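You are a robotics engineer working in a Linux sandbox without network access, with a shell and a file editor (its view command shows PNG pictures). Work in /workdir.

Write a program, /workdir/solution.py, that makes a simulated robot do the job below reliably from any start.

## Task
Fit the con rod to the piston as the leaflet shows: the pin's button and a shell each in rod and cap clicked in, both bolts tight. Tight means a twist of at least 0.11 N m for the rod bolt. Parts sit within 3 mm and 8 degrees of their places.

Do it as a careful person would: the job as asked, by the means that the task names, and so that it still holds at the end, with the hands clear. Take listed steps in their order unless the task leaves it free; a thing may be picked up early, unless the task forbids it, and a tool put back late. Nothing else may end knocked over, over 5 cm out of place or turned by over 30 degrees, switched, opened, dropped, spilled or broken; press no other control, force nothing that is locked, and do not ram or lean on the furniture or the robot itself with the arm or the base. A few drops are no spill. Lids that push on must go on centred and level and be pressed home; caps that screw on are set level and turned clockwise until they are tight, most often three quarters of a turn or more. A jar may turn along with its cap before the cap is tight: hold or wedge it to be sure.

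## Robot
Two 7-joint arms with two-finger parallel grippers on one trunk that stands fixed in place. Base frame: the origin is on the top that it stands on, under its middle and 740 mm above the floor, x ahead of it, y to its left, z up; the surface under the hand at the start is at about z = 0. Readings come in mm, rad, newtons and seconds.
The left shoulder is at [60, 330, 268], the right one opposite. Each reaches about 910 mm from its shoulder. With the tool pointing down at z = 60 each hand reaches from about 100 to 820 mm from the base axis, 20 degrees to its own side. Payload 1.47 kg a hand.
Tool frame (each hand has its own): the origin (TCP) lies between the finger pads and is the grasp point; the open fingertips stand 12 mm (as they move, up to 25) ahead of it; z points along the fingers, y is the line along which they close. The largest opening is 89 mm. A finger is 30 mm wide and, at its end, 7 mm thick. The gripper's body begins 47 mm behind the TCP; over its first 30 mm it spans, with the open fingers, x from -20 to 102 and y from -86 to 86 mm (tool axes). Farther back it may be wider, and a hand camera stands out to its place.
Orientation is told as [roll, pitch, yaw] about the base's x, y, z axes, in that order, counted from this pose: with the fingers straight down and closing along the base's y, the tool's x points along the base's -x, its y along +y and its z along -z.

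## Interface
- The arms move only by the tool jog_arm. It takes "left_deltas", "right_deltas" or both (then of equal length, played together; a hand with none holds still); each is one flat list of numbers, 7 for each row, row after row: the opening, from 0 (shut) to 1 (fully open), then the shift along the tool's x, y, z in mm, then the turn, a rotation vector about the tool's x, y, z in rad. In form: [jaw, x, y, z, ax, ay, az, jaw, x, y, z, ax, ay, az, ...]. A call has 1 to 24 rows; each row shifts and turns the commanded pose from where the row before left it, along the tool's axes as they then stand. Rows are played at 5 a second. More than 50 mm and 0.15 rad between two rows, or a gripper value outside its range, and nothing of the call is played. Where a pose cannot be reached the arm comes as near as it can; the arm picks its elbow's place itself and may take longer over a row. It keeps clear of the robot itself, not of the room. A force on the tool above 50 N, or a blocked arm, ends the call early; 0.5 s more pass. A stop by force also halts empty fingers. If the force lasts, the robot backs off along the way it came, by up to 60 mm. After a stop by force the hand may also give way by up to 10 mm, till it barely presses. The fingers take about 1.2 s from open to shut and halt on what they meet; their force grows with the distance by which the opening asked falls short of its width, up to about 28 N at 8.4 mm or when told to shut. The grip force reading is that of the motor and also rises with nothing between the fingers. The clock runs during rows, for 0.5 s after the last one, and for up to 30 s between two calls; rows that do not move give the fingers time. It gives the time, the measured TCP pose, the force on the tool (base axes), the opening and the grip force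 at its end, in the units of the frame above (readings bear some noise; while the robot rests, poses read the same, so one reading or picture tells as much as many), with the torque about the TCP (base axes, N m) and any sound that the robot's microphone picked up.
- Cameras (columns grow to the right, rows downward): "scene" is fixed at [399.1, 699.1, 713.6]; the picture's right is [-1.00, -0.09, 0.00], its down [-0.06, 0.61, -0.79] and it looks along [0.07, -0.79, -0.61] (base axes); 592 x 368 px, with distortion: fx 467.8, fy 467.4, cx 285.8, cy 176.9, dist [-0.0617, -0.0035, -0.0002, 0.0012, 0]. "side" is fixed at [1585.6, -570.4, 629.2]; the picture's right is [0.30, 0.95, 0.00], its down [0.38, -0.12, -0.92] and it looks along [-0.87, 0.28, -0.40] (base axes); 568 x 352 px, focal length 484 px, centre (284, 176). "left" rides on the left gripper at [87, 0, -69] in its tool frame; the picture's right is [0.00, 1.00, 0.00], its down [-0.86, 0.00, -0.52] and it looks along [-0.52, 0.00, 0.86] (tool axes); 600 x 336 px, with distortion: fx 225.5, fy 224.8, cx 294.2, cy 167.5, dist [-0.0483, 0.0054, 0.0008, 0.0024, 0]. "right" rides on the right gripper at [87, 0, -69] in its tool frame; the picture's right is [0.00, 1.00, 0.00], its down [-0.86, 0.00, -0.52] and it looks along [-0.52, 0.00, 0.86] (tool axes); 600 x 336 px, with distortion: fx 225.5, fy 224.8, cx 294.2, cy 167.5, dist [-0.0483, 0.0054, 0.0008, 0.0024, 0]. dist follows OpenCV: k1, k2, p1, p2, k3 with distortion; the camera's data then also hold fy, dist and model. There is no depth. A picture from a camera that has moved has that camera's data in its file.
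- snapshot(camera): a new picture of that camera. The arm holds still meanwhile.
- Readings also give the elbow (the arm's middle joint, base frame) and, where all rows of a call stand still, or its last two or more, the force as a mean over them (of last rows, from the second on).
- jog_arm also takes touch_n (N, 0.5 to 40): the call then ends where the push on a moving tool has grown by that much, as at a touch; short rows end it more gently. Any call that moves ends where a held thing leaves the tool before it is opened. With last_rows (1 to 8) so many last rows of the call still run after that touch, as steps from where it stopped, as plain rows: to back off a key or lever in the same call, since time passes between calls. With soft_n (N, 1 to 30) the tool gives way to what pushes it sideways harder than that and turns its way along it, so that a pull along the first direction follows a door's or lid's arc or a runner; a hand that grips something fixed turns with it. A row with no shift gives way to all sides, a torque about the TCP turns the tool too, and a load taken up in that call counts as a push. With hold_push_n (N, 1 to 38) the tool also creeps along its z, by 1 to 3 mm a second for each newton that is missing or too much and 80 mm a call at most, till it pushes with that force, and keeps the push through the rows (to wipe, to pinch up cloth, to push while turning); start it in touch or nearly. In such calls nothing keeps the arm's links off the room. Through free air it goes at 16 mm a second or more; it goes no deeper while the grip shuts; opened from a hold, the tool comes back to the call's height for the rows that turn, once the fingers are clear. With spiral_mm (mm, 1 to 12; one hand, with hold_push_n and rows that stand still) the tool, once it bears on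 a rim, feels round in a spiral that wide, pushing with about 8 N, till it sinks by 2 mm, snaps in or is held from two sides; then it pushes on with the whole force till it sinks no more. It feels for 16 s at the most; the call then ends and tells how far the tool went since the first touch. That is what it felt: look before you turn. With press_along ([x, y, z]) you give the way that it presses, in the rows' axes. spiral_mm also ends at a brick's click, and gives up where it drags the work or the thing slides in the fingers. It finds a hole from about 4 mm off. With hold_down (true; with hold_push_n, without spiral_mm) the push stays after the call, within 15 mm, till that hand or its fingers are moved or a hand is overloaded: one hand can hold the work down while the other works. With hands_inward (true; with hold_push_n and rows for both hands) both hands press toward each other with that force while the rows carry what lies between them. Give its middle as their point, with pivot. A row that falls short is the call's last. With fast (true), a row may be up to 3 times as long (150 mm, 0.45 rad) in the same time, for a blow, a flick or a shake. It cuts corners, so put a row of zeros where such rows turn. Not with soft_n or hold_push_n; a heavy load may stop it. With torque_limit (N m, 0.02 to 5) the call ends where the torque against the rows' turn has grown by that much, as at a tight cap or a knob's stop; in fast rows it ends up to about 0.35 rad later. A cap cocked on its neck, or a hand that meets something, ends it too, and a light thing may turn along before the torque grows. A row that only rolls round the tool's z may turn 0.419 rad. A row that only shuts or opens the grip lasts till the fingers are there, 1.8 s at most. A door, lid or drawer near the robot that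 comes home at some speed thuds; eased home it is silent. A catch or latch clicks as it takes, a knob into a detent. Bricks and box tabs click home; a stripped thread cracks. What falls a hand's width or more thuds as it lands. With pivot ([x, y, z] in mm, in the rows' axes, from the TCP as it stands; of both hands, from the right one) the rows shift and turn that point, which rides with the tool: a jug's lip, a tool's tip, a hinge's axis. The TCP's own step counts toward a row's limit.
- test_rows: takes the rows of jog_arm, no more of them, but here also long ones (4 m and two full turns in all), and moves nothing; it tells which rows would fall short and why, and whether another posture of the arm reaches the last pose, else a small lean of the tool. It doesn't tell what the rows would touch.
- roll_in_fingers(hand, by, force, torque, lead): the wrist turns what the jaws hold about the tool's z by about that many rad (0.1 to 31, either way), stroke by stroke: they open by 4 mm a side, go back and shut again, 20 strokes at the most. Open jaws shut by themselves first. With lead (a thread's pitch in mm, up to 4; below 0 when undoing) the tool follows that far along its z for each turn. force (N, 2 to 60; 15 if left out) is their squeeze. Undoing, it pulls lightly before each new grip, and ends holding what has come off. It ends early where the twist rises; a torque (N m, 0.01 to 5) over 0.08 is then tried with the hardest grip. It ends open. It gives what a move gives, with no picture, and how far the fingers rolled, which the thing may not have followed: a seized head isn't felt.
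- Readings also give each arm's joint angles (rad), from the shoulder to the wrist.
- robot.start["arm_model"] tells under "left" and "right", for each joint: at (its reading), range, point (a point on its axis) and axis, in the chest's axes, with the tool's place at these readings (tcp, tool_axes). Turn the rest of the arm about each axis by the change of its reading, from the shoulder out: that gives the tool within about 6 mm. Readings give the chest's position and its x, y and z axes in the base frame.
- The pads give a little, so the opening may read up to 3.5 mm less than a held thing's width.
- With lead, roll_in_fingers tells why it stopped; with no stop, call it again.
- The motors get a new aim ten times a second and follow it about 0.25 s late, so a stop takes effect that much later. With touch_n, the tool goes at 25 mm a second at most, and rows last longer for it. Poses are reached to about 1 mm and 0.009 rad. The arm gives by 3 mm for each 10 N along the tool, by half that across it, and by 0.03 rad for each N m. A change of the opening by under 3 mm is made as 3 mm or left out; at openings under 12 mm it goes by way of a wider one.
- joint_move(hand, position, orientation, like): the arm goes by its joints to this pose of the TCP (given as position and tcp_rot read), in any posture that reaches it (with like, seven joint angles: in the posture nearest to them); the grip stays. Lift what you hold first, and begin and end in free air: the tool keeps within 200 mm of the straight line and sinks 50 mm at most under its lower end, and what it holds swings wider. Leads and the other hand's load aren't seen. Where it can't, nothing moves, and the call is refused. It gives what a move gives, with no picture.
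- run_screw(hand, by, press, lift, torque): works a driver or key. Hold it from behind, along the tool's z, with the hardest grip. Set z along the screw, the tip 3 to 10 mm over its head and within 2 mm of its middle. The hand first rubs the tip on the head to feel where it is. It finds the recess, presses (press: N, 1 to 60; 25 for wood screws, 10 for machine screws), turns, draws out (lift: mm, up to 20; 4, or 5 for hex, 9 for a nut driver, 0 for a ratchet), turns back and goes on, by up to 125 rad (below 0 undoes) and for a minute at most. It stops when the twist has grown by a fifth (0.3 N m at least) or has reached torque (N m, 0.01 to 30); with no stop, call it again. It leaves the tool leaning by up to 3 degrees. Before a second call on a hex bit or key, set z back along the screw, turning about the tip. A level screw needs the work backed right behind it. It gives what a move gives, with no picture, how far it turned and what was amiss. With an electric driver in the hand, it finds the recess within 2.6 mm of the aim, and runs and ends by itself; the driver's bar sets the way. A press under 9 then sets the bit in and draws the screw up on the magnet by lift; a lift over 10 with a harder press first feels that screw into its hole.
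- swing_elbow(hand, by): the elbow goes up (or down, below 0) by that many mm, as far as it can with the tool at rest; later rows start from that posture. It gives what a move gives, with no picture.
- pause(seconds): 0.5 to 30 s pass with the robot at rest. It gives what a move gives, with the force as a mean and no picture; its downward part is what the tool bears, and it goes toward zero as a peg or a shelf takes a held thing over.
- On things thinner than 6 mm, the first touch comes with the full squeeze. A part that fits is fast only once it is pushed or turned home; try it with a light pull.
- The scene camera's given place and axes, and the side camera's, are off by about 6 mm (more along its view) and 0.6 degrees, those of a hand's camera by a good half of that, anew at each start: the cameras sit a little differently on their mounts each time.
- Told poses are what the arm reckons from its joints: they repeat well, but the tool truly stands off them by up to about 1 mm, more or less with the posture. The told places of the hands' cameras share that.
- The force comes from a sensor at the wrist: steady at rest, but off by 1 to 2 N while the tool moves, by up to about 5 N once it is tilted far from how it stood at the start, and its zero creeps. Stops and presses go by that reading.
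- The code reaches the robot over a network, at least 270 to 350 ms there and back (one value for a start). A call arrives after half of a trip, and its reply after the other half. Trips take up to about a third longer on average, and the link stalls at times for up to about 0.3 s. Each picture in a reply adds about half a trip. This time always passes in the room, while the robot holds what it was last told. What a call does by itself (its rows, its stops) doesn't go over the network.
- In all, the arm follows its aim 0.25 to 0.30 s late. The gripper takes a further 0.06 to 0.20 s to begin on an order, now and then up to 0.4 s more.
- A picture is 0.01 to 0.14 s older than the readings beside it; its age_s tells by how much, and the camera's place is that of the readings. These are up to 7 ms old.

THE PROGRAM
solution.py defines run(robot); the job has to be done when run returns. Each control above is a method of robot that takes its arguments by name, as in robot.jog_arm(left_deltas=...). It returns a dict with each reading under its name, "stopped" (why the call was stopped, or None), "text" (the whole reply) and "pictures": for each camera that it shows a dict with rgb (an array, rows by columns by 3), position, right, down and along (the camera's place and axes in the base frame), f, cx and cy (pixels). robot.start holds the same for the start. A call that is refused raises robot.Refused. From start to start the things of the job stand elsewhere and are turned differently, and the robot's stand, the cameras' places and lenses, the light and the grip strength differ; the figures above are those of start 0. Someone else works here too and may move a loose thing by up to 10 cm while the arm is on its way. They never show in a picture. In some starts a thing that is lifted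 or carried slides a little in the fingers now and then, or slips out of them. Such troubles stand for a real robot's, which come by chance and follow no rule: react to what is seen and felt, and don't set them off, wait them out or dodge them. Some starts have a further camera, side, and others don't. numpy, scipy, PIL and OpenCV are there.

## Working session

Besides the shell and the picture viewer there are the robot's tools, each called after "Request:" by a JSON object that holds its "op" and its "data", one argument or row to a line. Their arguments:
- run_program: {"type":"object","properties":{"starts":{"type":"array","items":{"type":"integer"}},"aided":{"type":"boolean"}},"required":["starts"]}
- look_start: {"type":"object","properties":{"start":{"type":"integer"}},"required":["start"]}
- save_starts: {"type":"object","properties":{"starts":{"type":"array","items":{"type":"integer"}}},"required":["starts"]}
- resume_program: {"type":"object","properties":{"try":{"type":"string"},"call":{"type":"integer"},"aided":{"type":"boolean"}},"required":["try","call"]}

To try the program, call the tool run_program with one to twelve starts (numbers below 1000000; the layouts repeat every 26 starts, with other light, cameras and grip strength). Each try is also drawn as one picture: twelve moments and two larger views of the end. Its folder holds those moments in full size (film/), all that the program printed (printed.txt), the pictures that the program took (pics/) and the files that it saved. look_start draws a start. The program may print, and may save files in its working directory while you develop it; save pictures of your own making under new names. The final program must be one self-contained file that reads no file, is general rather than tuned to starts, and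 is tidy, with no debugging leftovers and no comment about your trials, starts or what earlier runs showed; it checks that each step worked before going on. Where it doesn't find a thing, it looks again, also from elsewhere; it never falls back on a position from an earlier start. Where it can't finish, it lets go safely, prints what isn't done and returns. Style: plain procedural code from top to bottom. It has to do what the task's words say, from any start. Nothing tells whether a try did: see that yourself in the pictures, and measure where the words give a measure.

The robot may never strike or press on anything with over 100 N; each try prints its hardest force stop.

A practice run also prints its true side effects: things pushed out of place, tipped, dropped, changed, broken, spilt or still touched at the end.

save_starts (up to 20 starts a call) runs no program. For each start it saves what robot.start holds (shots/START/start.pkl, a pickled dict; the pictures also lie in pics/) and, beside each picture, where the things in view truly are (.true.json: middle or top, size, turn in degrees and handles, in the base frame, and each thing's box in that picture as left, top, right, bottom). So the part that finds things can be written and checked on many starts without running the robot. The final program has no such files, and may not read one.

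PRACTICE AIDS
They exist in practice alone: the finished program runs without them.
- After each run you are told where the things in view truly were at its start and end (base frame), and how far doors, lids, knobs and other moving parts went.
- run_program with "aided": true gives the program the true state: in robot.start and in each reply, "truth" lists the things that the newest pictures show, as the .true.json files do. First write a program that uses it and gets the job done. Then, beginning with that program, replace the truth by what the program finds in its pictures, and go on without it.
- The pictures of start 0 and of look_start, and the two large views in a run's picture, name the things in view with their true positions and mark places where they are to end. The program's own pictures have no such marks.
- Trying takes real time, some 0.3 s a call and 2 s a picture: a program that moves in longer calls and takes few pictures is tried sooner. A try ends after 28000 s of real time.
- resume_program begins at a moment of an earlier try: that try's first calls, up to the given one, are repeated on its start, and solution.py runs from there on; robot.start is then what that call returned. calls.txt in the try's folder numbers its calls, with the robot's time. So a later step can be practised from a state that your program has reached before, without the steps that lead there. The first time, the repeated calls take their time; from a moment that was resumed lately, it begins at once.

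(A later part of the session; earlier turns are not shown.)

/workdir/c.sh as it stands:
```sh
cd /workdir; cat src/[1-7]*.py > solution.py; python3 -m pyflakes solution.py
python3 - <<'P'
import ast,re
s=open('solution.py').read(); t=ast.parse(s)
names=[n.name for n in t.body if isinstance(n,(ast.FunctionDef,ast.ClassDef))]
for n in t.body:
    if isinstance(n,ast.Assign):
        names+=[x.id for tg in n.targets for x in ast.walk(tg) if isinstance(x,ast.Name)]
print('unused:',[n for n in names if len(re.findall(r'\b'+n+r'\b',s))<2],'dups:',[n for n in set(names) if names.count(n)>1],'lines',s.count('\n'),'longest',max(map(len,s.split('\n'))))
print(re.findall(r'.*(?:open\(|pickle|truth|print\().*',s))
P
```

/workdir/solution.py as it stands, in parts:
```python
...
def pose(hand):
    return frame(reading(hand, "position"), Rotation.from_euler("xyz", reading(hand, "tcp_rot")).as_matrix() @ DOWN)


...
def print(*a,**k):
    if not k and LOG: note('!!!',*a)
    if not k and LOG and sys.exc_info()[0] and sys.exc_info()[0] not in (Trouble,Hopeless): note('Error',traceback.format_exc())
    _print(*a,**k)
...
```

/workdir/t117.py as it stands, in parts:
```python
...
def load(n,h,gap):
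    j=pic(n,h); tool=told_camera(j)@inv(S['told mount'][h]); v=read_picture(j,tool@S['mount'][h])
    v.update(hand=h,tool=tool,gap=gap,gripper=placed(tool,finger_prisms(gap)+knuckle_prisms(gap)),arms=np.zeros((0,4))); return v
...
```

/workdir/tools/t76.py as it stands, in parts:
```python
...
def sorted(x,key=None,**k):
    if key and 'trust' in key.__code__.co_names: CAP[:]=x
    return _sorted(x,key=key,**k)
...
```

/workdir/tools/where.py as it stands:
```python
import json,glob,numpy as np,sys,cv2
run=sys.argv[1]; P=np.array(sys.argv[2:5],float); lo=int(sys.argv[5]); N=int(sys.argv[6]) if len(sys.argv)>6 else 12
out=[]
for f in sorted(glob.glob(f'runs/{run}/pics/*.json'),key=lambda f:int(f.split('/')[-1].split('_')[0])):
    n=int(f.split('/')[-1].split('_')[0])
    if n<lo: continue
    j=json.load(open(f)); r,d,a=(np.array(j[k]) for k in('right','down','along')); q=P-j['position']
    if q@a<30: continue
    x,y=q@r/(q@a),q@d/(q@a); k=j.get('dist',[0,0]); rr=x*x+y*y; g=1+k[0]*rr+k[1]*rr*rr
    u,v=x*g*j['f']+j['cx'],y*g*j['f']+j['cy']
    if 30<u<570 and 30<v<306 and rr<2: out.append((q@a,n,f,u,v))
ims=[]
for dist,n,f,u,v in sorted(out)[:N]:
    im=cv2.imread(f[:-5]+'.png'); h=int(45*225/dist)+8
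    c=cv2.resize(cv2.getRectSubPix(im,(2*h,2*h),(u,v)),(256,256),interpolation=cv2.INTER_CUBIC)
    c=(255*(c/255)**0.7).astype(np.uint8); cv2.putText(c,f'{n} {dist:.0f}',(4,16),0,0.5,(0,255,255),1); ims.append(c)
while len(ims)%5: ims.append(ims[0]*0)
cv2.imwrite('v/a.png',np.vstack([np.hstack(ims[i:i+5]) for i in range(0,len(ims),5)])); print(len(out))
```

```bash
cd /workdir && grep -v "joint\|REFUSED" runs/090_start416/log.txt | cut -c1-200 | head -70; sh c.sh && cp solution.py v/clean_091.py && rm -rf src_bak_091 && cp -r src src_bak_091
```

```text
1 snapshot right
  # examine lined cap [ 0.3 0.  0.1 -0.1 -0.5 -0.3] TRUE [ 0.1 -0.7 -0.4] tilt 90/90 [0.62] 
===== 9 the cap on the rod call 1 1s
25 snapshot right
26 jog_a r r: 2 [271.3 -18.8 152.3] f [0.3 0.4 -1.3] g 33.8  
27 snapshot right
28 jog_a r r: 2 [269.9 0.2 135.1] f [0.2 0.1 -1.9] g 33.8  
  # examine lined cap [ 2.5  0.  2.1  0.3 -30.6  0. ] TRUE [0. 0. 0.5] tilt 135/45 [0.17 0.15 0.12 0.17] 7s
29 jog_a l l: 2 [189.5 554.8 437.4] f [-0.5 0.8 -1.0] g 39.6  
39 jog_a l l: 5 [208.8 88.2 207.2] f [-0.8 0.9 0.6] g 39.6  
40 snapshot left
41 jog_a l l: 3 [210.3 60.5 178.0] f [-0.7 0.8 0.6] g 39.6  
42 snapshot left
43 jog_a l l: 1 [212.1 51.9 171.6] f [-0.7 0.9 0.6] g 39.6  
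44 jog_a l l: 7 touc: 5 [214.6 36.8 153.7] f [-0.8 0.8 0.4] g 39.6  
45 jog_a l l: 2 [214.3 36.7 153.5] f [-1.1 0.3 0.4] g 24.1  
46 jog_a r r: 2 [269.9 -0.1 135.2] f [0.4 0.1 0.1] g 41.8  
47 jog_a r r: 6 [274.1 -52.0 182.7] f [0.3 0.3 0.0] g 41.8  
57 snapshot left
  # examine lined cap [-0.2 0. -0.2 -0.1 0.1 0.2] TRUE [ 0.1 0.1 -0.6] tilt 135/44 [0.49 0.5 0.5 0.5 ] 
  # hand_over  88s
  # fetch left 1.5 [ 0.18 -0.18 -0.97] 89s
72 jog_a l l: 5 touc: 12 [373.0 -176.0 262.7] f [-0.2 0.7 -2.8] g 24.1  
73 snapshot left
74 jog_a l l: 2 [368.2 -171.4 287.0] f [-0.1 0.8 -2.9] g 24.1  
75 snapshot left
76 jog_a l l: 2 [373.4 -176.6 262.2] f [-0.3 0.9 -2.9] g 24.1  
  # examine lined cap [3.8 0.1 2.6 0.3 4.3 0.1] TRUE [-0.6 0. -0.5] tilt 176/4 [0.24 0.54 0.54 0.55] 4s
  # refresh [0.28 0.53 0.09] pis: [0.1 0.2 0.0 0.0 0.0 -0.1] rod: [0.3 0.3 194.0 -0.2 -0.1 0.6] [135.0 45.0] [0.62 0.61] 
77 jog_a l l: 1 touc: 12 [373.9 -176.9 266.3] f [-0.1 1.0 -2.7] g 24.1  
78 snapshot left
  # examine lined cap [-0.  0. -0.  0.  0.1 -0. ] TRUE [-0.2 -0.3 0.4] tilt 179/0 [0.56] 
  # refresh [0.28 0.39 0.31] pis: [0.1 0.2 0.0 0.0 0.0 -0.4] rod: [0.1 0.2 194.1 -0.2 -0.1 0.7] [135.0 45.0] [0.59 0.59] 
79 jog_a l l: 1 [374.4 -176.9 266.3] f [0.0 1.3 -2.7] g 24.1  
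80 jog_a l l: 1 [374.0 -177.2 266.6] f [0.0 1.0 -2.6] g 24.1  
81 jog_a l l: 1 [375.3 -177.2 266.1] f [0.1 0.9 -2.7] g 24.1  
82 jog_a l l: 10 touc: 7 [375.1 -177.9 241.4] f [-0.5 2.4 3.6] g 24.1  
83 jog_a l l: 2 [375.0 -177.8 241.4] f [0.1 0.8 -0.6] g 39.6  
84 jog_a l l: 5 [361.7 -164.7 289.7] f [0.2 0.7 -0.6] g 39.6  
85 jog_a l l: 1 [361.5 -165.0 293.0] f [-0.1 0.8 -0.7] g 39.6  
  # insert lined cap [-0. -0. -0.6] 115s
86 jog_a r r: 2 [285.8 -459.4 437.5] f [0.3 -0.1 -0.2] g 0.0  
95 snapshot right
  # refresh [ 0.45 0.25 -0.14] pis: [0.1 -0.0 0.0 0.0 0.0 -0.4] rod: [-0.1 0.4 194.2 -0.6 -0.0 1.0] lin: [-0.5 0.0 193.6 -0.1 -0.2 0.7] [135.0 45.0] [0.63 0.63] 
96 jog_a r r: 5 touc: 12 [381.1 -185.5 260.1] f [0.2 0.2 0.0] g 0.0  
97 jog_a r r: 1 [381.6 -184.6 260.3] f [0.0 -0.1 0.0] g 0.0  
98 jog_a r r: 1 [381.3 -185.3 259.1] f [-0.1 0.1 0.1] g 0.0  
99 jog_a r r: 2 touc: 8 [381.4 -184.5 256.8] f [0.1 0.1 0.0] g 0.0  
100 jog_a r r: 15 touc: 8 [382.2 -184.6 250.7] f [0.1 0.1 0.6] g 0.0 stopped in row 10 right hand: touch 
101 jog_a r r: 7 [381.3 -185.7 315.0] f [-0.1 0.0 -0.3] g 0.0  
  # press lined cap -0.2 128s
===== end
unused: [] dups: [] lines 2527 longest 171
['            print("a view is left out:", trouble)', '            print(f"{name}: {trouble}; trying again")', '                print(f"clearing the {hand} hand: {trouble}")', '        print("The rod is fitted to the piston.")', '        print(f"Stopped: {trouble}. Not done:", ", ".join(step[0] for step in STEPS[done:]))']
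python3.13: No module named pyflakes
```

Request:
{"op": "run_program", "data": {
  "starts": [426,427,428,429,430,431,432,433,434,435,436,437]
}}

```text
start 426: the program ran to its end; ended at 2398 s after 1170 calls; force stops 0; side effects: none; picture: runs/091_start426/film.png
truly, at the start (base frame, mm): con rod middle [588.0, -272.0, 12.0], turned 69.0 degrees; gudgeon pin middle [312.0, 0.0, 26.0], turned 135.0 degrees; rod cap middle [442.0, -406.0, 17.0], turned -119.0 degrees; ring dowel middle [108.0, 139.0, 8.0], turned 130.0 degrees; ring dowel middle [181.0, -323.0, 8.0], turned 47.0 degrees; pin button middle [427.0, 33.0, 10.0], turned 113.0 degrees; copper bearing shell middle [301.0, -297.0, 13.0], turned -151.0 degrees; bright bearing shell middle [515.0, -458.0, 13.0], turned -71.0 degrees; rod bolt middle [228.0, 89.0, 6.0], turned 86.0 degrees; rod bolt middle [455.0, -102.0, 6.0], turned 19.0 degrees; leaflet middle [283.0, -608.0, 133.0], turned 142.0 degrees; slipper piston middle [382.0, -184.0, 45.0], turned 135.0 degrees
truly, at the end (base frame, mm): con rod middle [381.0, -184.0, 115.0], turned -45.0 degrees; gudgeon pin middle [381.0, -184.0, 53.0], turned 135.0 degrees; rod cap middle [442.0, -406.0, 17.0], turned -119.0 degrees; ring dowel middle [108.0, 139.0, 8.0], turned 130.0 degrees; ring dowel middle [181.0, -323.0, 8.0], turned 47.0 degrees; pin button middle [14.0, 266.0, 10.0], turned 151.0 degrees; copper bearing shell middle [301.0, -297.0, 13.0], turned -151.0 degrees; bright bearing shell middle [515.0, -458.0, 13.0], turned -71.0 degrees; rod bolt middle [228.0, 89.0, 6.0], turned 86.0 degrees; rod bolt middle [455.0, -102.0, 6.0], turned 19.0 degrees; leaflet middle [283.0, -608.0, 133.0], turned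 142.0 degrees
the rod in the piston: the rod has left the fingers; trying again
the rod in the piston: the rod did not go into its seat; trying again
the rod in the piston: the rod has left the fingers; trying again
the pin's button: the button has left the fingers; trying again
the pin's button: the button lies otherwise than it seemed; trying again
the pin's button: the button has left the fingers; trying again
the pin's button: the button has left the fingers; trying again
the pin's button: the button lay where no hand could take it; trying again
the pin's button: the button lay where no hand could take it; trying again
the pin's button: the button lay where no hand could take it; trying again
the pin's button: the button lay where no hand could take it; trying again
the pin's button: the button lay where no hand could take it; trying again
the pin's button: the button lay where no hand could take it; trying again
the pin's button: the right arm found no way; trying again
the pin's button: the right arm found no way; trying again
the pin's button: the right arm found no way; trying again
the pin's button: the button lay where no hand could take it; trying again
a view is left out: the right arm found no way
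the pin's button: the button lay where no hand could take it; trying again
the pin's button: the button is not where it was; trying again
the pin's button: the button lay where no hand could take it; trying again
the pin's button: the button lay where no hand could take it; trying again
the pin's button: the button lay where no hand could take it; trying again
the pin's button: the button lay where no hand could take it; trying again
Stopped: it failed too often. Not done: the pin's button, setting the piston as it stood, the first dowel, the second dowel, the shell in the rod, the shell in the cap, the cap on the rod, the first bolt, the second bolt, tightening the first bolt, tightening the second bolt

start 427: the program ran to its end; ended at 1673 s after 743 calls; force stops 0; side effects: none; picture: runs/091_start427/film.png
truly, at the start (base frame, mm): con rod middle [163.0, -22.0, 12.0], turned 177.0 degrees; gudgeon pin middle [130.0, -429.0, 26.0], turned -90.0 degrees; rod cap middle [316.0, -219.0, 17.0], turned 109.0 degrees; ring dowel middle [27.0, -530.0, 8.0], turned -118.0 degrees; ring dowel middle [191.0, -606.0, 8.0], turned -100.0 degrees; pin button middle [286.0, -645.0, 10.0], turned 150.0 degrees; copper bearing shell middle [297.0, 17.0, 13.0], turned 23.0 degrees; bright bearing shell middle [219.0, 105.0, 13.0], turned -79.0 degrees; rod bolt middle [321.0, -406.0, 6.0], turned 91.0 degrees; rod bolt middle [410.0, -397.0, 6.0], turned 71.0 degrees; leaflet middle [532.0, -86.0, 133.0], turned -110.0 degrees; slipper piston middle [210.0, -250.0, 45.0], turned -90.0 degrees
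truly, at the end (base frame, mm): con rod middle [210.0, -250.0, 115.0], turned -90.0 degrees; gudgeon pin middle [210.0, -250.0, 53.0], turned 89.0 degrees; rod cap middle [210.0, -249.0, 211.0], turned -90.0 degrees; ring dowel middle [210.0, -216.0, 196.0], turned -52.0 degrees; ring dowel middle [210.0, -284.0, 196.0], turned 21.0 degrees; pin button middle [178.0, -249.0, 54.0], turned 89.0 degrees; copper bearing shell middle [210.0, -250.0, 181.0], turned 90.0 degrees; bright bearing shell middle [210.0, -249.0, 207.0], turned -91.0 degrees; rod bolt middle [210.0, -284.0, 211.0], turned 140.0 degrees; rod bolt middle [210.0, -216.0, 211.0], turned -6.0 degrees
the first dowel: the dowel has left the fingers; trying again
the first bolt: the bolt has left the fingers; trying again
The rod is fitted to the piston.

start 428: the program ran to its end; ended at 1320 s after 548 calls; force stops 0; side effects: none; picture: runs/091_start428/film.png
truly, at the start (base frame, mm): con rod middle [673.0, -265.0, 12.0], turned 42.0 degrees; gudgeon pin middle [382.0, -71.0, 26.0], turned 135.0 degrees; rod cap middle [738.0, -453.0, 17.0], turned 67.0 degrees; ring dowel middle [428.0, -115.0, 8.0], turned 132.0 degrees; ring dowel middle [374.0, 39.0, 8.0], turned -174.0 degrees; pin button middle [167.0, 45.0, 10.0], turned 126.0 degrees; copper bearing shell middle [565.0, -618.0, 13.0], turned 154.0 degrees; bright bearing shell middle [469.0, -442.0, 13.0], turned -161.0 degrees; rod bolt middle [274.0, -243.0, 6.0], turned 140.0 degrees; rod bolt middle [558.0, -72.0, 6.0], turned 64.0 degrees; leaflet middle [333.0, -659.0, 133.0], turned 142.0 degrees; slipper piston middle [453.0, -255.0, 45.0], turned 135.0 degrees
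truly, at the end (base frame, mm): con rod middle [452.0, -254.0, 115.0], turned 134.0 degrees; gudgeon pin middle [452.0, -254.0, 53.0], turned 135.0 degrees; rod cap middle [452.0, -254.0, 211.0], turned 134.0 degrees; ring dowel middle [476.0, -279.0, 196.0], turned 170.0 degrees; ring dowel middle [428.0, -230.0, 196.0], turned 168.0 degrees; pin button middle [475.0, -231.0, 54.0], turned -45.0 degrees; copper bearing shell middle [452.0, -254.0, 181.0], turned 135.0 degrees; bright bearing shell middle [452.0, -254.0, 207.0], turned -47.0 degrees; rod bolt middle [428.0, -230.0, 211.0], turned 103.0 degrees; rod bolt middle [476.0, -279.0, 211.0], turned 126.0 degrees; leaflet middle [333.0, -659.0, 133.0], turned 142.0 degrees
the shell in the cap: the bright shell is not where it was; trying again
The rod is fitted to the piston.

start 429: the program ran to its end; ended at 1496 s after 669 calls; force stops 0; side effects: none; picture: runs/091_start429/film.png
truly, at the start (base frame, mm): con rod middle [666.0, -241.0, 12.0], turned 31.0 degrees; gudgeon pin middle [312.0, 0.0, 26.0], turned 135.0 degrees; rod cap middle [377.0, -348.0, 17.0], turned -173.0 degrees; ring dowel middle [234.0, -258.0, 8.0], turned 28.0 degrees; ring dowel middle [100.0, -96.0, 8.0], turned -169.0 degrees; pin button middle [312.0, -99.0, 9.0], turned -96.0 degrees; copper bearing shell middle [784.0, -334.0, 13.0], turned -167.0 degrees; bright bearing shell middle [452.0, -84.0, 13.0], turned -42.0 degrees; rod bolt middle [157.0, -139.0, 6.0], turned 91.0 degrees; rod bolt middle [279.0, 174.0, 6.0], turned 159.0 degrees; leaflet middle [323.0, -609.0, 133.0], turned 114.0 degrees; slipper piston middle [382.0, -184.0, 45.0], turned 135.0 degrees
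truly, at the end (base frame, mm): con rod middle [382.0, -184.0, 115.0], turned -46.0 degrees; gudgeon pin middle [382.0, -184.0, 53.0], turned 134.0 degrees; rod cap middle [382.0, -184.0, 211.0], turned -46.0 degrees; pin button middle [405.0, -161.0, 54.0], turned 134.0 degrees; copper bearing shell middle [382.0, -184.0, 181.0], turned -45.0 degrees; bright bearing shell middle [382.0, -184.0, 207.0], turned -46.0 degrees; rod bolt middle [406.0, -208.0, 211.0], turned 100.0 degrees; rod bolt middle [358.0, -159.0, 211.0], turned 44.0 degrees; leaflet middle [323.0, -609.0, 133.0], turned 114.0 degrees
the cap on the rod: the lined cap has left the fingers; trying again
The rod is fitted to the piston.

start 430: the program ran to its end; ended at 1344 s after 566 calls; force stops 0; side effects: none; picture: runs/091_start430/film.png
truly, at the start (base frame, mm): con rod middle [645.0, -352.0, 12.0], turned 54.0 degrees; gudgeon pin middle [382.0, -71.0, 26.0], turned 135.0 degrees; rod cap middle [752.0, -419.0, 17.0], turned -147.0 degrees; ring dowel middle [519.0, -47.0, 8.0], turned 47.0 degrees; ring dowel middle [141.0, -181.0, 8.0], turned -85.0 degrees; pin button middle [284.0, 8.0, 10.0], turned 40.0 degrees; copper bearing shell middle [676.0, -623.0, 13.0], turned 91.0 degrees; bright bearing shell middle [626.0, -190.0, 13.0], turned -17.0 degrees; rod bolt middle [331.0, 59.0, 6.0], turned 83.0 degrees; rod bolt middle [291.0, -329.0, 6.0], turned 159.0 degrees; leaflet middle [344.0, -608.0, 133.0], turned 140.0 degrees; slipper piston middle [453.0, -255.0, 45.0], turned 135.0 degrees
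truly, at the end (base frame, mm): con rod middle [452.0, -254.0, 115.0], turned 134.0 degrees; gudgeon pin middle [452.0, -255.0, 53.0], turned 135.0 degrees; rod cap middle [452.0, -254.0, 211.0], turned -46.0 degrees; ring dowel middle [429.0, -230.0, 196.0], turned 64.0 degrees; ring dowel middle [476.0, -279.0, 196.0], turned -46.0 degrees; pin button middle [475.0, -232.0, 54.0], turned 135.0 degrees; copper bearing shell middle [452.0, -254.0, 181.0], turned 135.0 degrees; bright bearing shell middle [452.0, -254.0, 207.0], turned -46.0 degrees; rod bolt middle [476.0, -279.0, 211.0], turned 125.0 degrees; rod bolt middle [429.0, -230.0, 211.0], turned 102.0 degrees; leaflet middle [344.0, -608.0, 133.0], turned 140.0 degrees
the shell in the rod: the copper shell is not where it was; trying again
The rod is fitted to the piston.

start 431: the program ran to its end; ended at 1531 s after 655 calls; force stops 1, the hardest at 50 N; side effects: none; picture: runs/091_start431/film.png
truly, at the start (base frame, mm): con rod middle [70.0, 151.0, 12.0], turned 151.0 degrees; gudgeon pin middle [80.0, -179.0, 26.0], turned -90.0 degrees; rod cap middle [265.0, -110.0, 17.0], turned 63.0 degrees; ring dowel middle [115.0, -128.0, 8.0], turned -86.0 degrees; ring dowel middle [160.0, -161.0, 8.0], turned 74.0 degrees; pin button middle [153.0, -272.0, 10.0], turned -86.0 degrees; copper bearing shell middle [274.0, 68.0, 13.0], turned -160.0 degrees; bright bearing shell middle [285.0, 372.0, 13.0], turned 178.0 degrees; rod bolt middle [304.0, -24.0, 6.0], turned 95.0 degrees; rod bolt middle [42.0, -113.0, 6.0], turned 147.0 degrees; leaflet middle [456.0, 341.0, 133.0], turned -85.0 degrees; parts carton middle [580.0, -440.0, 35.0], turned -93.0 degrees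; slipper piston middle [160.0, 0.0, 45.0], turned -90.0 degrees
truly, at the end (base frame, mm): con rod middle [160.0, 0.0, 115.0], turned -90.0 degrees; gudgeon pin middle [160.0, 0.0, 53.0], turned 91.0 degrees; rod cap middle [159.0, 0.0, 211.0], turned 91.0 degrees; ring dowel middle [159.0, 34.0, 196.0], turned -54.0 degrees; ring dowel middle [160.0, -34.0, 196.0], turned -15.0 degrees; pin button middle [128.0, 0.0, 54.0], turned -89.0 degrees; copper bearing shell middle [160.0, 0.0, 181.0], turned -90.0 degrees; bright bearing shell middle [159.0, 0.0, 207.0], turned 91.0 degrees; rod bolt middle [160.0, 34.0, 211.0], turned -32.0 degrees; rod bolt middle [160.0, -34.0, 211.0], turned -58.0 degrees
the first dowel: the fingers did not get hold of the dowel; trying again
The rod is fitted to the piston.

start 432: the program ran to its end; ended at 1528 s after 657 calls; force stops 0; side effects: none; picture: runs/091_start432/film.png
truly, at the start (base frame, mm): con rod middle [650.0, -245.0, 12.0], turned 11.0 degrees; gudgeon pin middle [312.0, 0.0, 26.0], turned 135.0 degrees; rod cap middle [462.0, -333.0, 17.0], turned -38.0 degrees; ring dowel middle [514.0, -21.0, 8.0], turned 128.0 degrees; ring dowel middle [375.0, 72.0, 8.0], turned 172.0 degrees; pin button middle [340.0, -53.0, 10.0], turned -163.0 degrees; copper bearing shell middle [678.0, -428.0, 13.0], turned -19.0 degrees; bright bearing shell middle [506.0, -196.0, 13.0], turned 37.0 degrees; rod bolt middle [124.0, -233.0, 7.0], turned 18.0 degrees; rod bolt middle [300.0, -268.0, 6.0], turned -153.0 degrees; leaflet middle [288.0, -600.0, 133.0], turned 151.0 degrees; slipper piston middle [382.0, -184.0, 45.0], turned 135.0 degrees
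truly, at the end (base frame, mm): con rod middle [382.0, -184.0, 115.0], turned -45.0 degrees; gudgeon pin middle [382.0, -184.0, 53.0], turned 135.0 degrees; rod cap middle [382.0, -184.0, 211.0], turned 135.0 degrees; pin button middle [405.0, -161.0, 54.0], turned -45.0 degrees; copper bearing shell middle [382.0, -184.0, 181.0], turned -44.0 degrees; bright bearing shell middle [382.0, -184.0, 207.0], turned 136.0 degrees; rod bolt middle [358.0, -160.0, 211.0], turned -89.0 degrees; rod bolt middle [406.0, -208.0, 211.0], turned -137.0 degrees; leaflet middle [288.0, -600.0, 133.0], turned 151.0 degrees
the second dowel: the dowel has left the fingers; trying again
the second bolt: the bolt lay where no hand could take it; trying again
the second bolt: the bolt lay where no hand could take it; trying again
the second bolt: the bolt has left the fingers; trying again
The rod is fitted to the piston.

start 433: the program ran to its end; ended at 1379 s after 596 calls; force stops 0; side effects: none; picture: runs/091_start433/film.png
truly, at the start (base frame, mm): con rod middle [694.0, -422.0, 12.0], turned 48.0 degrees; gudgeon pin middle [382.0, -71.0, 26.0], turned 135.0 degrees; rod cap middle [540.0, -387.0, 17.0], turned -170.0 degrees; ring dowel middle [202.0, -180.0, 8.0], turned 149.0 degrees; ring dowel middle [210.0, 110.0, 8.0], turned 34.0 degrees; pin button middle [285.0, 93.0, 10.0], turned -36.0 degrees; copper bearing shell middle [660.0, -578.0, 13.0], turned -56.0 degrees; bright bearing shell middle [487.0, -496.0, 13.0], turned -131.0 degrees; rod bolt middle [483.0, -86.0, 6.0], turned 139.0 degrees; rod bolt middle [128.0, -61.0, 6.0], turned -111.0 degrees; leaflet middle [392.0, -663.0, 133.0], turned 133.0 degrees; slipper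 piston middle [453.0, -255.0, 45.0], turned 135.0 degrees
truly, at the end (base frame, mm): con rod middle [452.0, -254.0, 115.0], turned 134.0 degrees; gudgeon pin middle [452.0, -254.0, 54.0], turned 135.0 degrees; rod cap middle [452.0, -254.0, 211.0], turned 134.0 degrees; ring dowel middle [429.0, -230.0, 196.0], turned -164.0 degrees; ring dowel middle [476.0, -279.0, 196.0], turned -45.0 degrees; pin button middle [475.0, -232.0, 54.0], turned 135.0 degrees; copper bearing shell middle [452.0, -254.0, 181.0], turned -45.0 degrees; bright bearing shell middle [452.0, -254.0, 207.0], turned 134.0 degrees; rod bolt middle [476.0, -279.0, 211.0], turned 41.0 degrees; rod bolt middle [428.0, -230.0, 211.0], turned 102.0 degrees; leaflet middle [392.0, -663.0, 133.0], turned 133.0 degrees
The rod is fitted to the piston.

start 434: the program ran to its end; ended at 2082 s after 903 calls; force stops 0; side effects: none; picture: runs/091_start434/film.png
truly, at the start (base frame, mm): con rod middle [689.0, -272.0, 12.0], turned 56.0 degrees; gudgeon pin middle [382.0, -71.0, 26.0], turned 135.0 degrees; rod cap middle [647.0, -442.0, 17.0], turned 152.0 degrees; ring dowel middle [331.0, -338.0, 8.0], turned 112.0 degrees; ring dowel middle [331.0, -131.0, 8.0], turned -166.0 degrees; pin button middle [555.0, -332.0, 10.0], turned -107.0 degrees; copper bearing shell middle [674.0, -540.0, 17.0], turned 55.0 degrees; bright bearing shell middle [706.0, -599.0, 12.0], turned -174.0 degrees; rod bolt middle [360.0, -196.0, 6.0], turned 172.0 degrees; rod bolt middle [243.0, 30.0, 6.0], turned 49.0 degrees; leaflet middle [439.0, -657.0, 133.0], turned 139.0 degrees; slipper piston middle [453.0, -255.0, 45.0], turned 135.0 degrees
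truly, at the end (base frame, mm): con rod middle [452.0, -254.0, 115.0], turned 134.0 degrees; gudgeon pin middle [452.0, -254.0, 53.0], turned 135.0 degrees; rod cap middle [452.0, -254.0, 211.0], turned -45.0 degrees; ring dowel middle [476.0, -279.0, 196.0], turned -81.0 degrees; ring dowel middle [429.0, -230.0, 196.0], turned -153.0 degrees; pin button middle [475.0, -232.0, 54.0], turned 135.0 degrees; copper bearing shell middle [452.0, -254.0, 181.0], turned 135.0 degrees; bright bearing shell middle [452.0, -254.0, 207.0], turned -45.0 degrees; rod bolt middle [429.0, -230.0, 211.0], turned -72.0 degrees; rod bolt middle [476.0, -279.0, 211.0], turned 102.0 degrees; leaflet middle [439.0, -657.0, 133.0], turned 139.0 degrees
the second bolt: the bolt lay where no hand could take it; trying again
the second bolt: the bolt lay where no hand could take it; trying again
the second bolt: the bolt lay where no hand could take it; trying again
the second bolt: the bolt lay where no hand could take it; trying again
the second bolt: the bolt lay where no hand could take it; trying again
the second bolt: the bolt lay where no hand could take it; trying again
the second bolt: the bolt lay where no hand could take it; trying again
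the second bolt: the bolt lay where no hand could take it; trying again
The rod is fitted to the piston.

start 435: the program ran to its end; ended at 1509 s after 670 calls; force stops 1, the hardest at 50 N; side effects: none; picture: runs/091_start435/film.png
truly, at the start (base frame, mm): con rod middle [186.0, 184.0, 12.0], turned -159.0 degrees; gudgeon pin middle [130.0, -229.0, 26.0], turned -90.0 degrees; rod cap middle [352.0, -3.0, 17.0], turned -11.0 degrees; ring dowel middle [150.0, -401.0, 8.0], turned -124.0 degrees; ring dowel middle [296.0, -218.0, 8.0], turned -23.0 degrees; pin button middle [380.0, 67.0, 10.0], turned -57.0 degrees; copper bearing shell middle [103.0, 10.0, 13.0], turned -160.0 degrees; bright bearing shell middle [303.0, 126.0, 13.0], turned -102.0 degrees; rod bolt middle [427.0, -175.0, 6.0], turned -18.0 degrees; rod bolt middle [332.0, -289.0, 6.0], turned 89.0 degrees; leaflet middle [531.0, 211.0, 133.0], turned -85.0 degrees; parts carton middle [630.0, -490.0, 35.0], turned -93.0 degrees; slipper piston middle [210.0, -50.0, 45.0], turned -90.0 degrees
truly, at the end (base frame, mm): con rod middle [210.0, -50.0, 115.0], turned -90.0 degrees; gudgeon pin middle [210.0, -50.0, 53.0], turned 90.0 degrees; rod cap middle [210.0, -50.0, 211.0], turned 90.0 degrees; ring dowel middle [210.0, -84.0, 196.0], turned 129.0 degrees; ring dowel middle [209.0, -16.0, 196.0], turned -20.0 degrees; pin button middle [177.0, -50.0, 54.0], turned 90.0 degrees; copper bearing shell middle [210.0, -50.0, 181.0], turned 90.0 degrees; bright bearing shell middle [210.0, -50.0, 207.0], turned 90.0 degrees; rod bolt middle [210.0, -84.0, 211.0], turned -117.0 degrees; rod bolt middle [209.0, -16.0, 211.0], turned -88.0 degrees
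the pin's button: the button is not in its seat; trying again
the pin's button: the button lies otherwise than it seemed; trying again
the shell in the rod: the copper shell lay where no hand could take it; trying again
the shell in the rod: the copper shell lies otherwise than it seemed; trying again
The rod is fitted to the piston.

start 436: the program ran to its end; ended at 1311 s after 552 calls; force stops 0; side effects: none; picture: runs/091_start436/film.png
truly, at the start (base frame, mm): con rod middle [712.0, -301.0, 12.0], turned 75.0 degrees; gudgeon pin middle [382.0, -71.0, 26.0], turned 135.0 degrees; rod cap middle [608.0, -207.0, 17.0], turned -170.0 degrees; ring dowel middle [463.0, -120.0, 8.0], turned -96.0 degrees; ring dowel middle [546.0, -135.0, 8.0], turned -47.0 degrees; pin button middle [539.0, -384.0, 10.0], turned -171.0 degrees; copper bearing shell middle [758.0, -501.0, 13.0], turned 174.0 degrees; bright bearing shell middle [524.0, -499.0, 13.0], turned -27.0 degrees; rod bolt middle [162.0, 39.0, 6.0], turned 123.0 degrees; rod bolt middle [308.0, -282.0, 6.0], turned 150.0 degrees; slipper piston middle [453.0, -255.0, 45.0], turned 135.0 degrees; leaflet middle [457.0, -681.0, 133.0], turned 124.0 degrees
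truly, at the end (base frame, mm): con rod middle [452.0, -254.0, 115.0], turned 135.0 degrees; gudgeon pin middle [452.0, -254.0, 53.0], turned 135.0 degrees; rod cap middle [452.0, -254.0, 211.0], turned -45.0 degrees; ring dowel middle [476.0, -279.0, 196.0], turned -80.0 degrees; ring dowel middle [428.0, -230.0, 196.0], turned -25.0 degrees; pin button middle [476.0, -232.0, 54.0], turned 135.0 degrees; copper bearing shell middle [452.0, -254.0, 181.0], turned -45.0 degrees; bright bearing shell middle [452.0, -254.0, 207.0], turned 135.0 degrees; rod bolt middle [428.0, -230.0, 211.0], turned 127.0 degrees; rod bolt middle [476.0, -278.0, 211.0], turned -147.0 degrees
The rod is fitted to the piston.

start 437: the program ran to its end; ended at 2017 s after 928 calls; force stops 0; side effects: none; picture: runs/091_start437/film.png
truly, at the start (base frame, mm): con rod middle [40.0, 494.0, 12.0], turned -157.0 degrees; gudgeon pin middle [130.0, 71.0, 26.0], turned -90.0 degrees; rod cap middle [324.0, 370.0, 17.0], turned 56.0 degrees; ring dowel middle [75.0, -47.0, 8.0], turned -147.0 degrees; ring dowel middle [342.0, 216.0, 8.0], turned 91.0 degrees; pin button middle [468.0, 114.0, 10.0], turned 16.0 degrees; copper bearing shell middle [242.0, 458.0, 13.0], turned 12.0 degrees; bright bearing shell middle [115.0, 764.0, 13.0], turned -116.0 degrees; rod bolt middle [16.0, 234.0, 6.0], turned -160.0 degrees; rod bolt middle [267.0, 122.0, 6.0], turned 131.0 degrees; slipper piston middle [210.0, 250.0, 45.0], turned -90.0 degrees
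truly, at the end (base frame, mm): con rod middle [210.0, 250.0, 115.0], turned -91.0 degrees; gudgeon pin middle [210.0, 250.0, 53.0], turned 90.0 degrees; rod cap middle [210.0, 250.0, 211.0], turned -91.0 degrees; ring dowel middle [209.0, 216.0, 196.0], turned -166.0 degrees; pin button middle [178.0, 250.0, 54.0], turned 90.0 degrees; copper bearing shell middle [210.0, 250.0, 181.0], turned -90.0 degrees; bright bearing shell middle [210.0, 250.0, 207.0], turned -91.0 degrees; rod bolt middle [210.0, 284.0, 211.0], turned -71.0 degrees; rod bolt middle [209.0, 216.0, 211.0], turned -1.0 degrees
the shell in the cap: the bright shell is out of this posture's reach; trying again
the shell in the cap: the bright shell is out of this posture's reach; trying again
the shell in the cap: the bright shell is out of this posture's reach; trying again
the shell in the cap: the bright shell has left the fingers; trying again
the shell in the cap: the bright shell lay where no hand could take it; trying again
the shell in the cap: the bright shell lay where no hand could take it; trying again
the shell in the cap: the bright shell lay where no hand could take it; trying again
the shell in the cap: the bright shell is not where it was; trying again
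the cap on the rod: the lined cap has left the fingers; trying again
the first bolt: the bolt has left the fingers; trying again
the second bolt: the bolt has left the fingers; trying again
The rod is fitted to the piston.
```

```bash
cd /workdir && cmp solution.py v/clean_091.py && echo same && python3 - <<'P'
from PIL import Image, ImageDraw
import glob
ims=[]
for s in (426,429,432,437):
    f=sorted(glob.glob(f'runs/091_start{s}/film/*.png'))
    for k in (0,-1):
        im=Image.open(f[k]).convert('RGB'); ImageDraw.Draw(im).text((4,4),f'{s} '+f[k].split('/')[-1],fill=(255,255,0)); ims.append(im)
w,h=ims[0].size
out=Image.new('RGB',(2*w,4*h))
for i,im in enumerate(ims): out.paste(im,((i%2)*w,(i//2)*h))
out.save('v/b.png')
P
python3 tools/where.py 091_start426 14 266 10 300 15; grep -n -A12 "^ROBOT" src/20_world.py
```

```text
same
52
20:ROBOT = {"mast": [drum(BASE, 50, 0, 46), drum(BASE, 36, 46, 84), block(turn(EY, rad(-7)), (-82, -25, 83), (84, 25, 99)),
21-                  drum(MAST, 22, 0, 900), block(MAST, (-60, -90, 640), (70, 90, 900))],
22-         **{hand + " pedestal": [drum(foot, 65, 0, 14), drum(foot, 47, 0, 215), block(foot, (-95, -15, 20), (0, 15, 60))]
23-            for hand, foot in FEET.items()}}
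24-# The room round its fixed parts that the robot does not let its arms enter.
25-KEEP_OUT = [block(BASE, (-60, -56, 0), (56, 56, 66)), drum(MAST, 42, 0, 900), block(MAST, (-85, -115, 615), (95, 115, 900))]
26-KEEP_OUT += [drum(foot, *size) for foot in FEET.values() for size in ((79, 0, 95), (71, 95, 215))]
27-
28-
29-def bench_obstacles(F):
30-    """The fixture and what is fixed to the bench with it; F is the fixture's pose."""
31-    posts = [block(F, (-96, -57, 0), (96, 57, 11))] + [drum(F @ shift(s * 82, t * 43), 7, 0, 18) for s in (-1, 1) for t in (-1, 1)]
32-    for s in (-1, 1):
```

View /workdir/v/b.png

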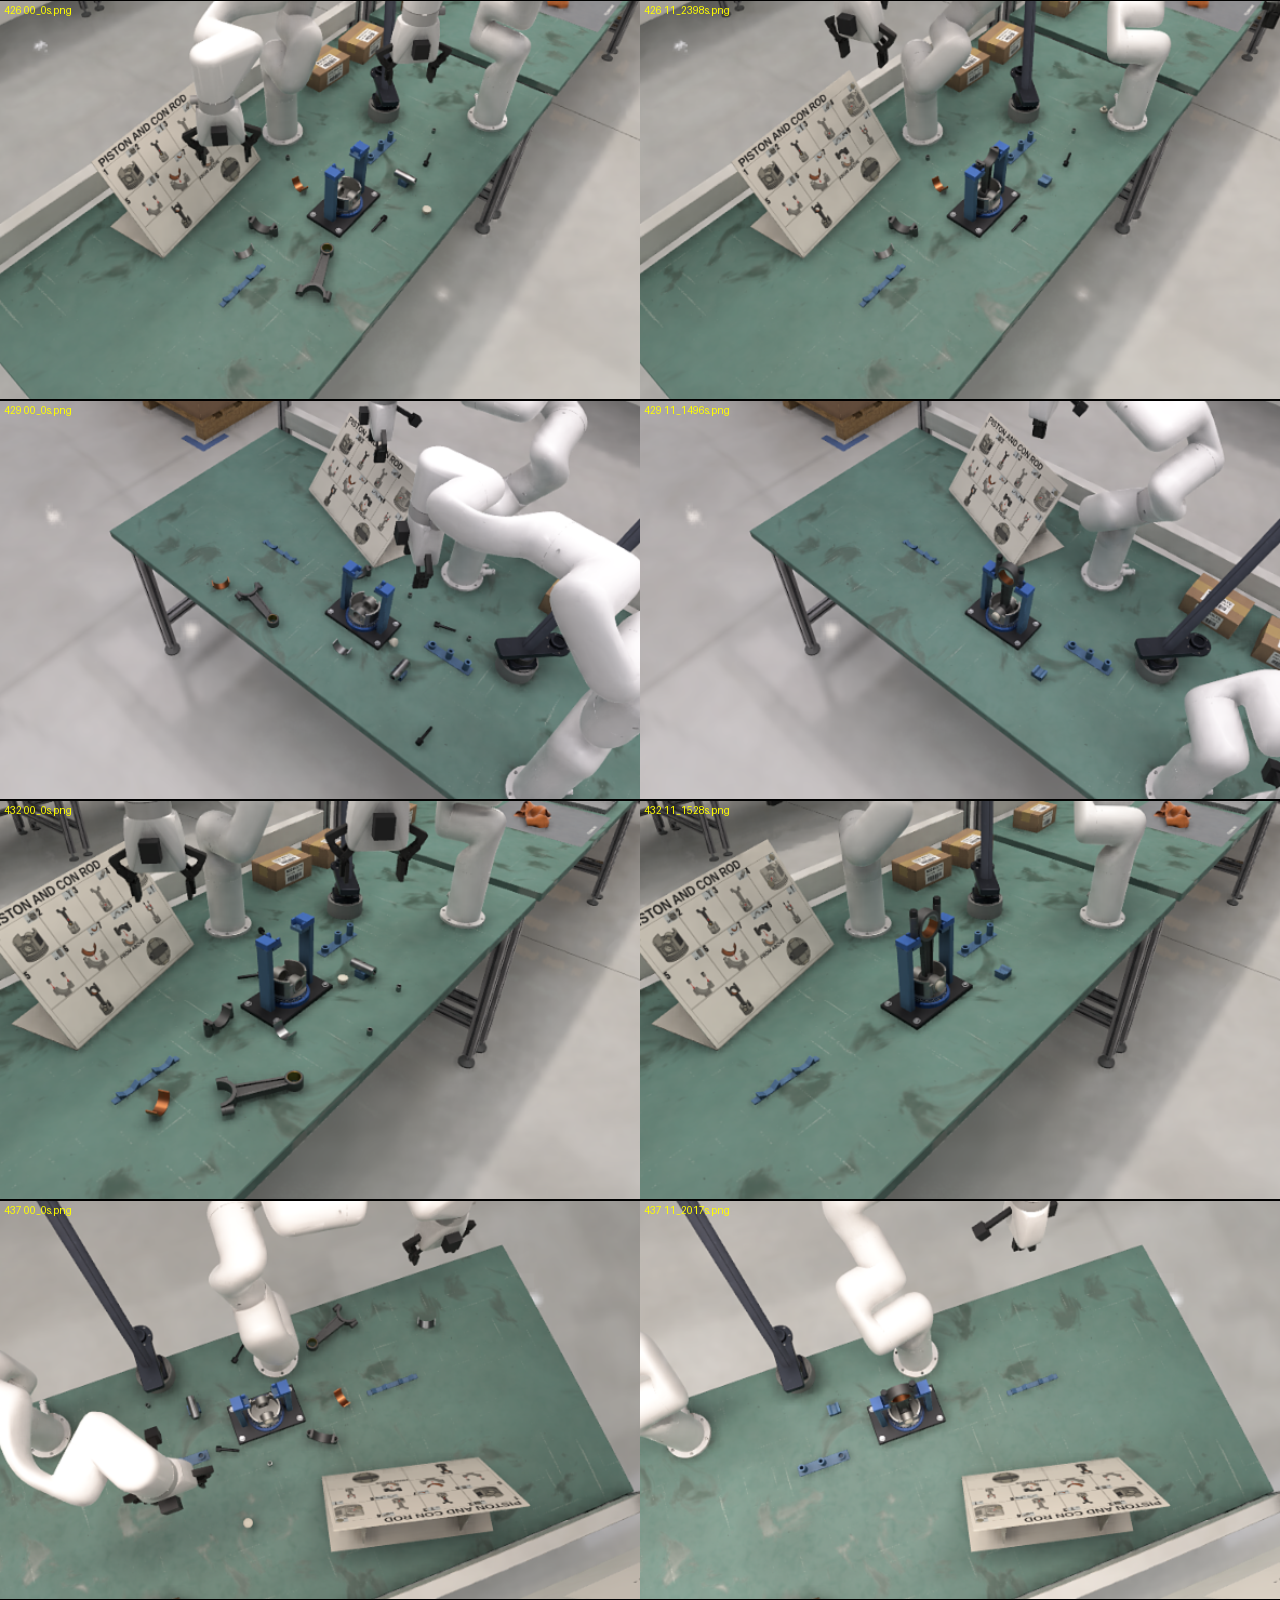

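View /workdir/v/a.png

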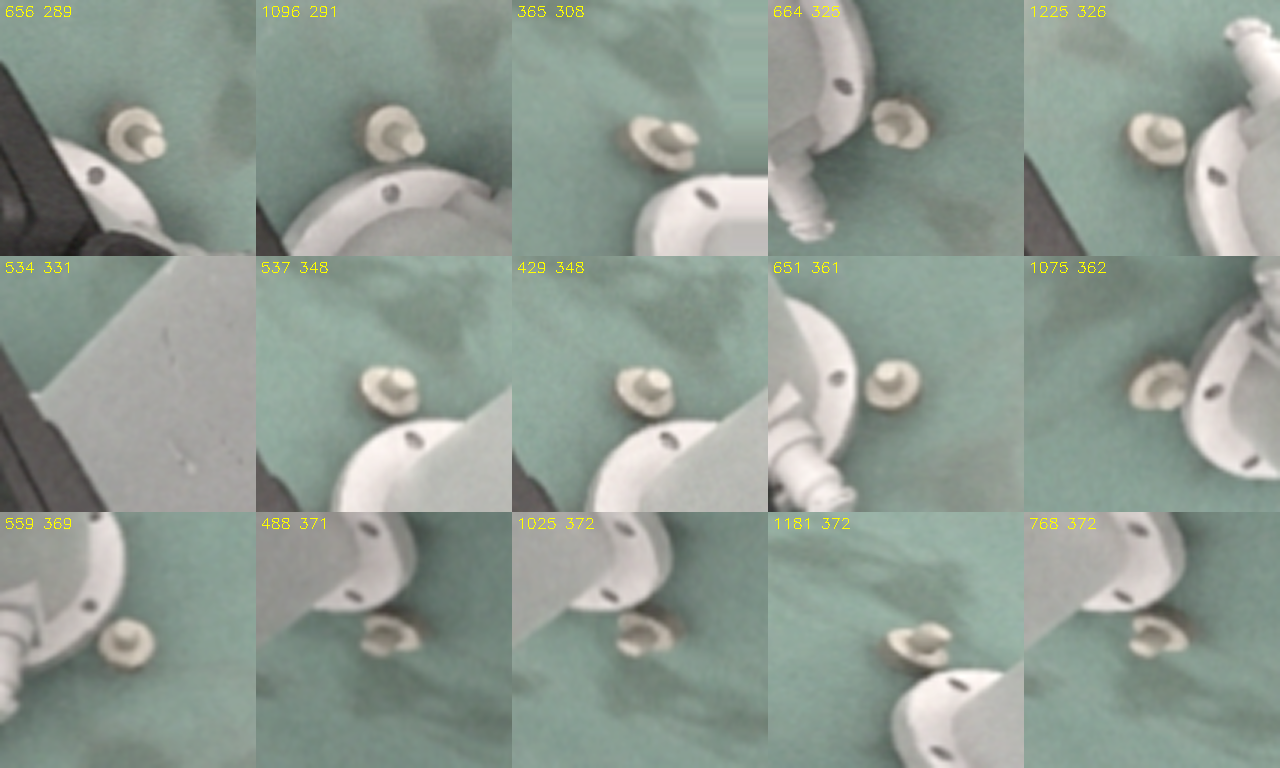

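```bash
cd /workdir && python3 - <<'P'
import json,glob,numpy as np,cv2
P=np.array([350,-190,6.]); out=[]
for f in sorted(glob.glob('runs/091_start434/pics/*.json'),key=lambda f:int(f.split('/')[-1].split('_')[0])):
    n=int(f.split('/')[-1].split('_')[0])
    if n<480: continue
    j=json.load(open(f)); r,d,a=(np.array(j[k]) for k in('right','down','along')); q=P-j['position']
    if q@a<30 or q@a>400: continue
    x,y=q@r/(q@a),q@d/(q@a); k=j['dist']; rr=x*x+y*y; g=1+k[0]*rr+k[1]*rr*rr
    u,v=x*g*j['f']+j['cx'],y*g*j['f']+j['cy']
    if 40<u<560 and 40<v<296 and rr<1.2:
        im=cv2.imread(f[:-5]+'.png')
        gx,gy=np.meshgrid(np.linspace(250,450,210),np.linspace(-90,-290,210)); Q=np.dstack([gx,gy,np.full(gx.shape,6.)])-j['position']
        x,y=Q@r/(Q@a),Q@d/(Q@a); rr=x*x+y*y; g=1+k[0]*rr+k[1]*rr*rr
        c=cv2.remap(im,(x*g*j['f']+j['cx']).astype('f'),(y*g*j['f']+j['cy']).astype('f'),cv2.INTER_CUBIC)
        c=(255*(c/255)**0.7).astype(np.uint8); cv2.putText(c,f'{n}',(4,16),0,0.5,(0,255,255),1); out.append(c)
print(len(out)); out=out[::max(1,len(out)//24+(len(out)%24>0))][:24]
while len(out)%6: out.append(out[0]*0)
cv2.imwrite('v/a.png',np.vstack([np.hstack(out[i:i+6]) for i in range(0,len(out),6)]))
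P
sed -n 135,260p src/65_fit_in.py | grep -n -A32 "^def tighten"; grep -c "" solution.py; grep -n -i "start [0-9]\|trial\|debug\|earlier run\|TODO" solution.py
```

```text
25
126:def tighten(name, seat):
2527
```

View /workdir/v/a.png

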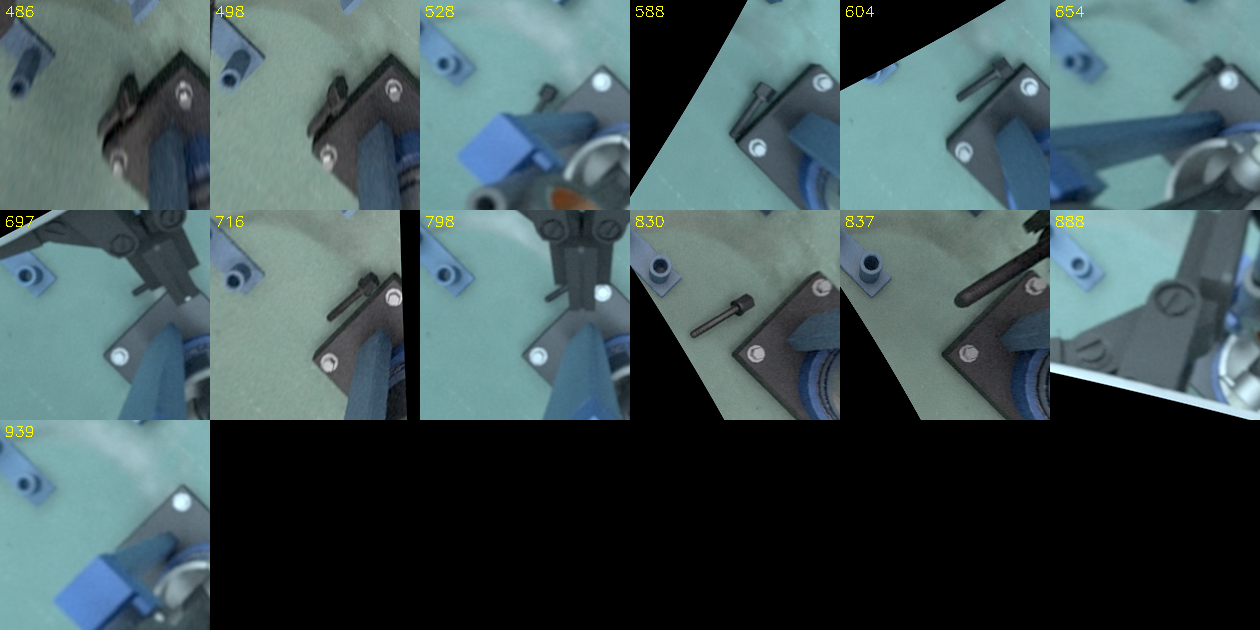

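```bash
cd /workdir && cmp solution.py runs/091_start437/solution.py && echo identical && grep -n -A28 "^def tighten(" solution.py && grep -c "left the fingers" runs/091_start4*/printed.txt
```

```text
identical
2303:def tighten(name, seat):
2304-    """Turns a bolt down by its head, and tells whether the twist rose to what is asked."""
2305-    hold = holds((0, 0, 13.8), EX, -EZ, 11, 15, (0,), margin=6)[0]
2306-    option = cheapest(place_options(seat(), SPINS["bolt"], [shift(z=45), shift()], hold, [name]))
2307-    if not option:
2308-        raise Hopeless(f"no hand gets to the {name}")
2309-    set_gap(option["hand"], hold["open"])
2310-    hand = take_up(option)
2311-    glide(hand, option["poses"][1])
2312-    there = seat(look(hand))
2313-    proud = (inv(seat()) @ fitted(name))[2, 3]
2314-    grasp = there @ option["turn"] @ inv(hold["part"])
2315-    glide(hand, moved(grasp, (proud + 22) * EZ))
2316-    settle(hand, moved(grasp, (proud + 22) * EZ))
2317-    for _ in range(5):
2318-        line(hand, frame(grasp[:3, 3] + proud * EZ, commanded(hand)[:3, :3]), step=3, touch_n=5)
2319-        reply = call("roll_in_fingers", hand=hand, by=20, force=15, torque=0.16, lead=1.25)
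2320-        S["aim"][hand], S["jaw"][hand] = pose(hand), reading(hand, "finger_gap") / FULL_GAP
2321-        tight = "rose to the torque" in (reply["stopped"] or "")
2322-        set_gap(hand, hold["open"])
2323-        if tight:
2324-            break
2325-        proud = max(proud - 3.2, 0)
2326-    glide(hand, moved(pose(hand), 50 * EZ), step=12)
2327-    return tight
2328-
2329-
2330-# ----------------------------------------------------------------------------------------------
2331-# The job
runs/091_start426/printed.txt:5
runs/091_start427/printed.txt:2
runs/091_start428/printed.txt:0
runs/091_start429/printed.txt:1
runs/091_start430/printed.txt:0
runs/091_start431/printed.txt:0
runs/091_start432/printed.txt:2
runs/091_start433/printed.txt:0
runs/091_start434/printed.txt:0
runs/091_start435/printed.txt:0
runs/091_start436/printed.txt:0
runs/091_start437/printed.txt:4
```

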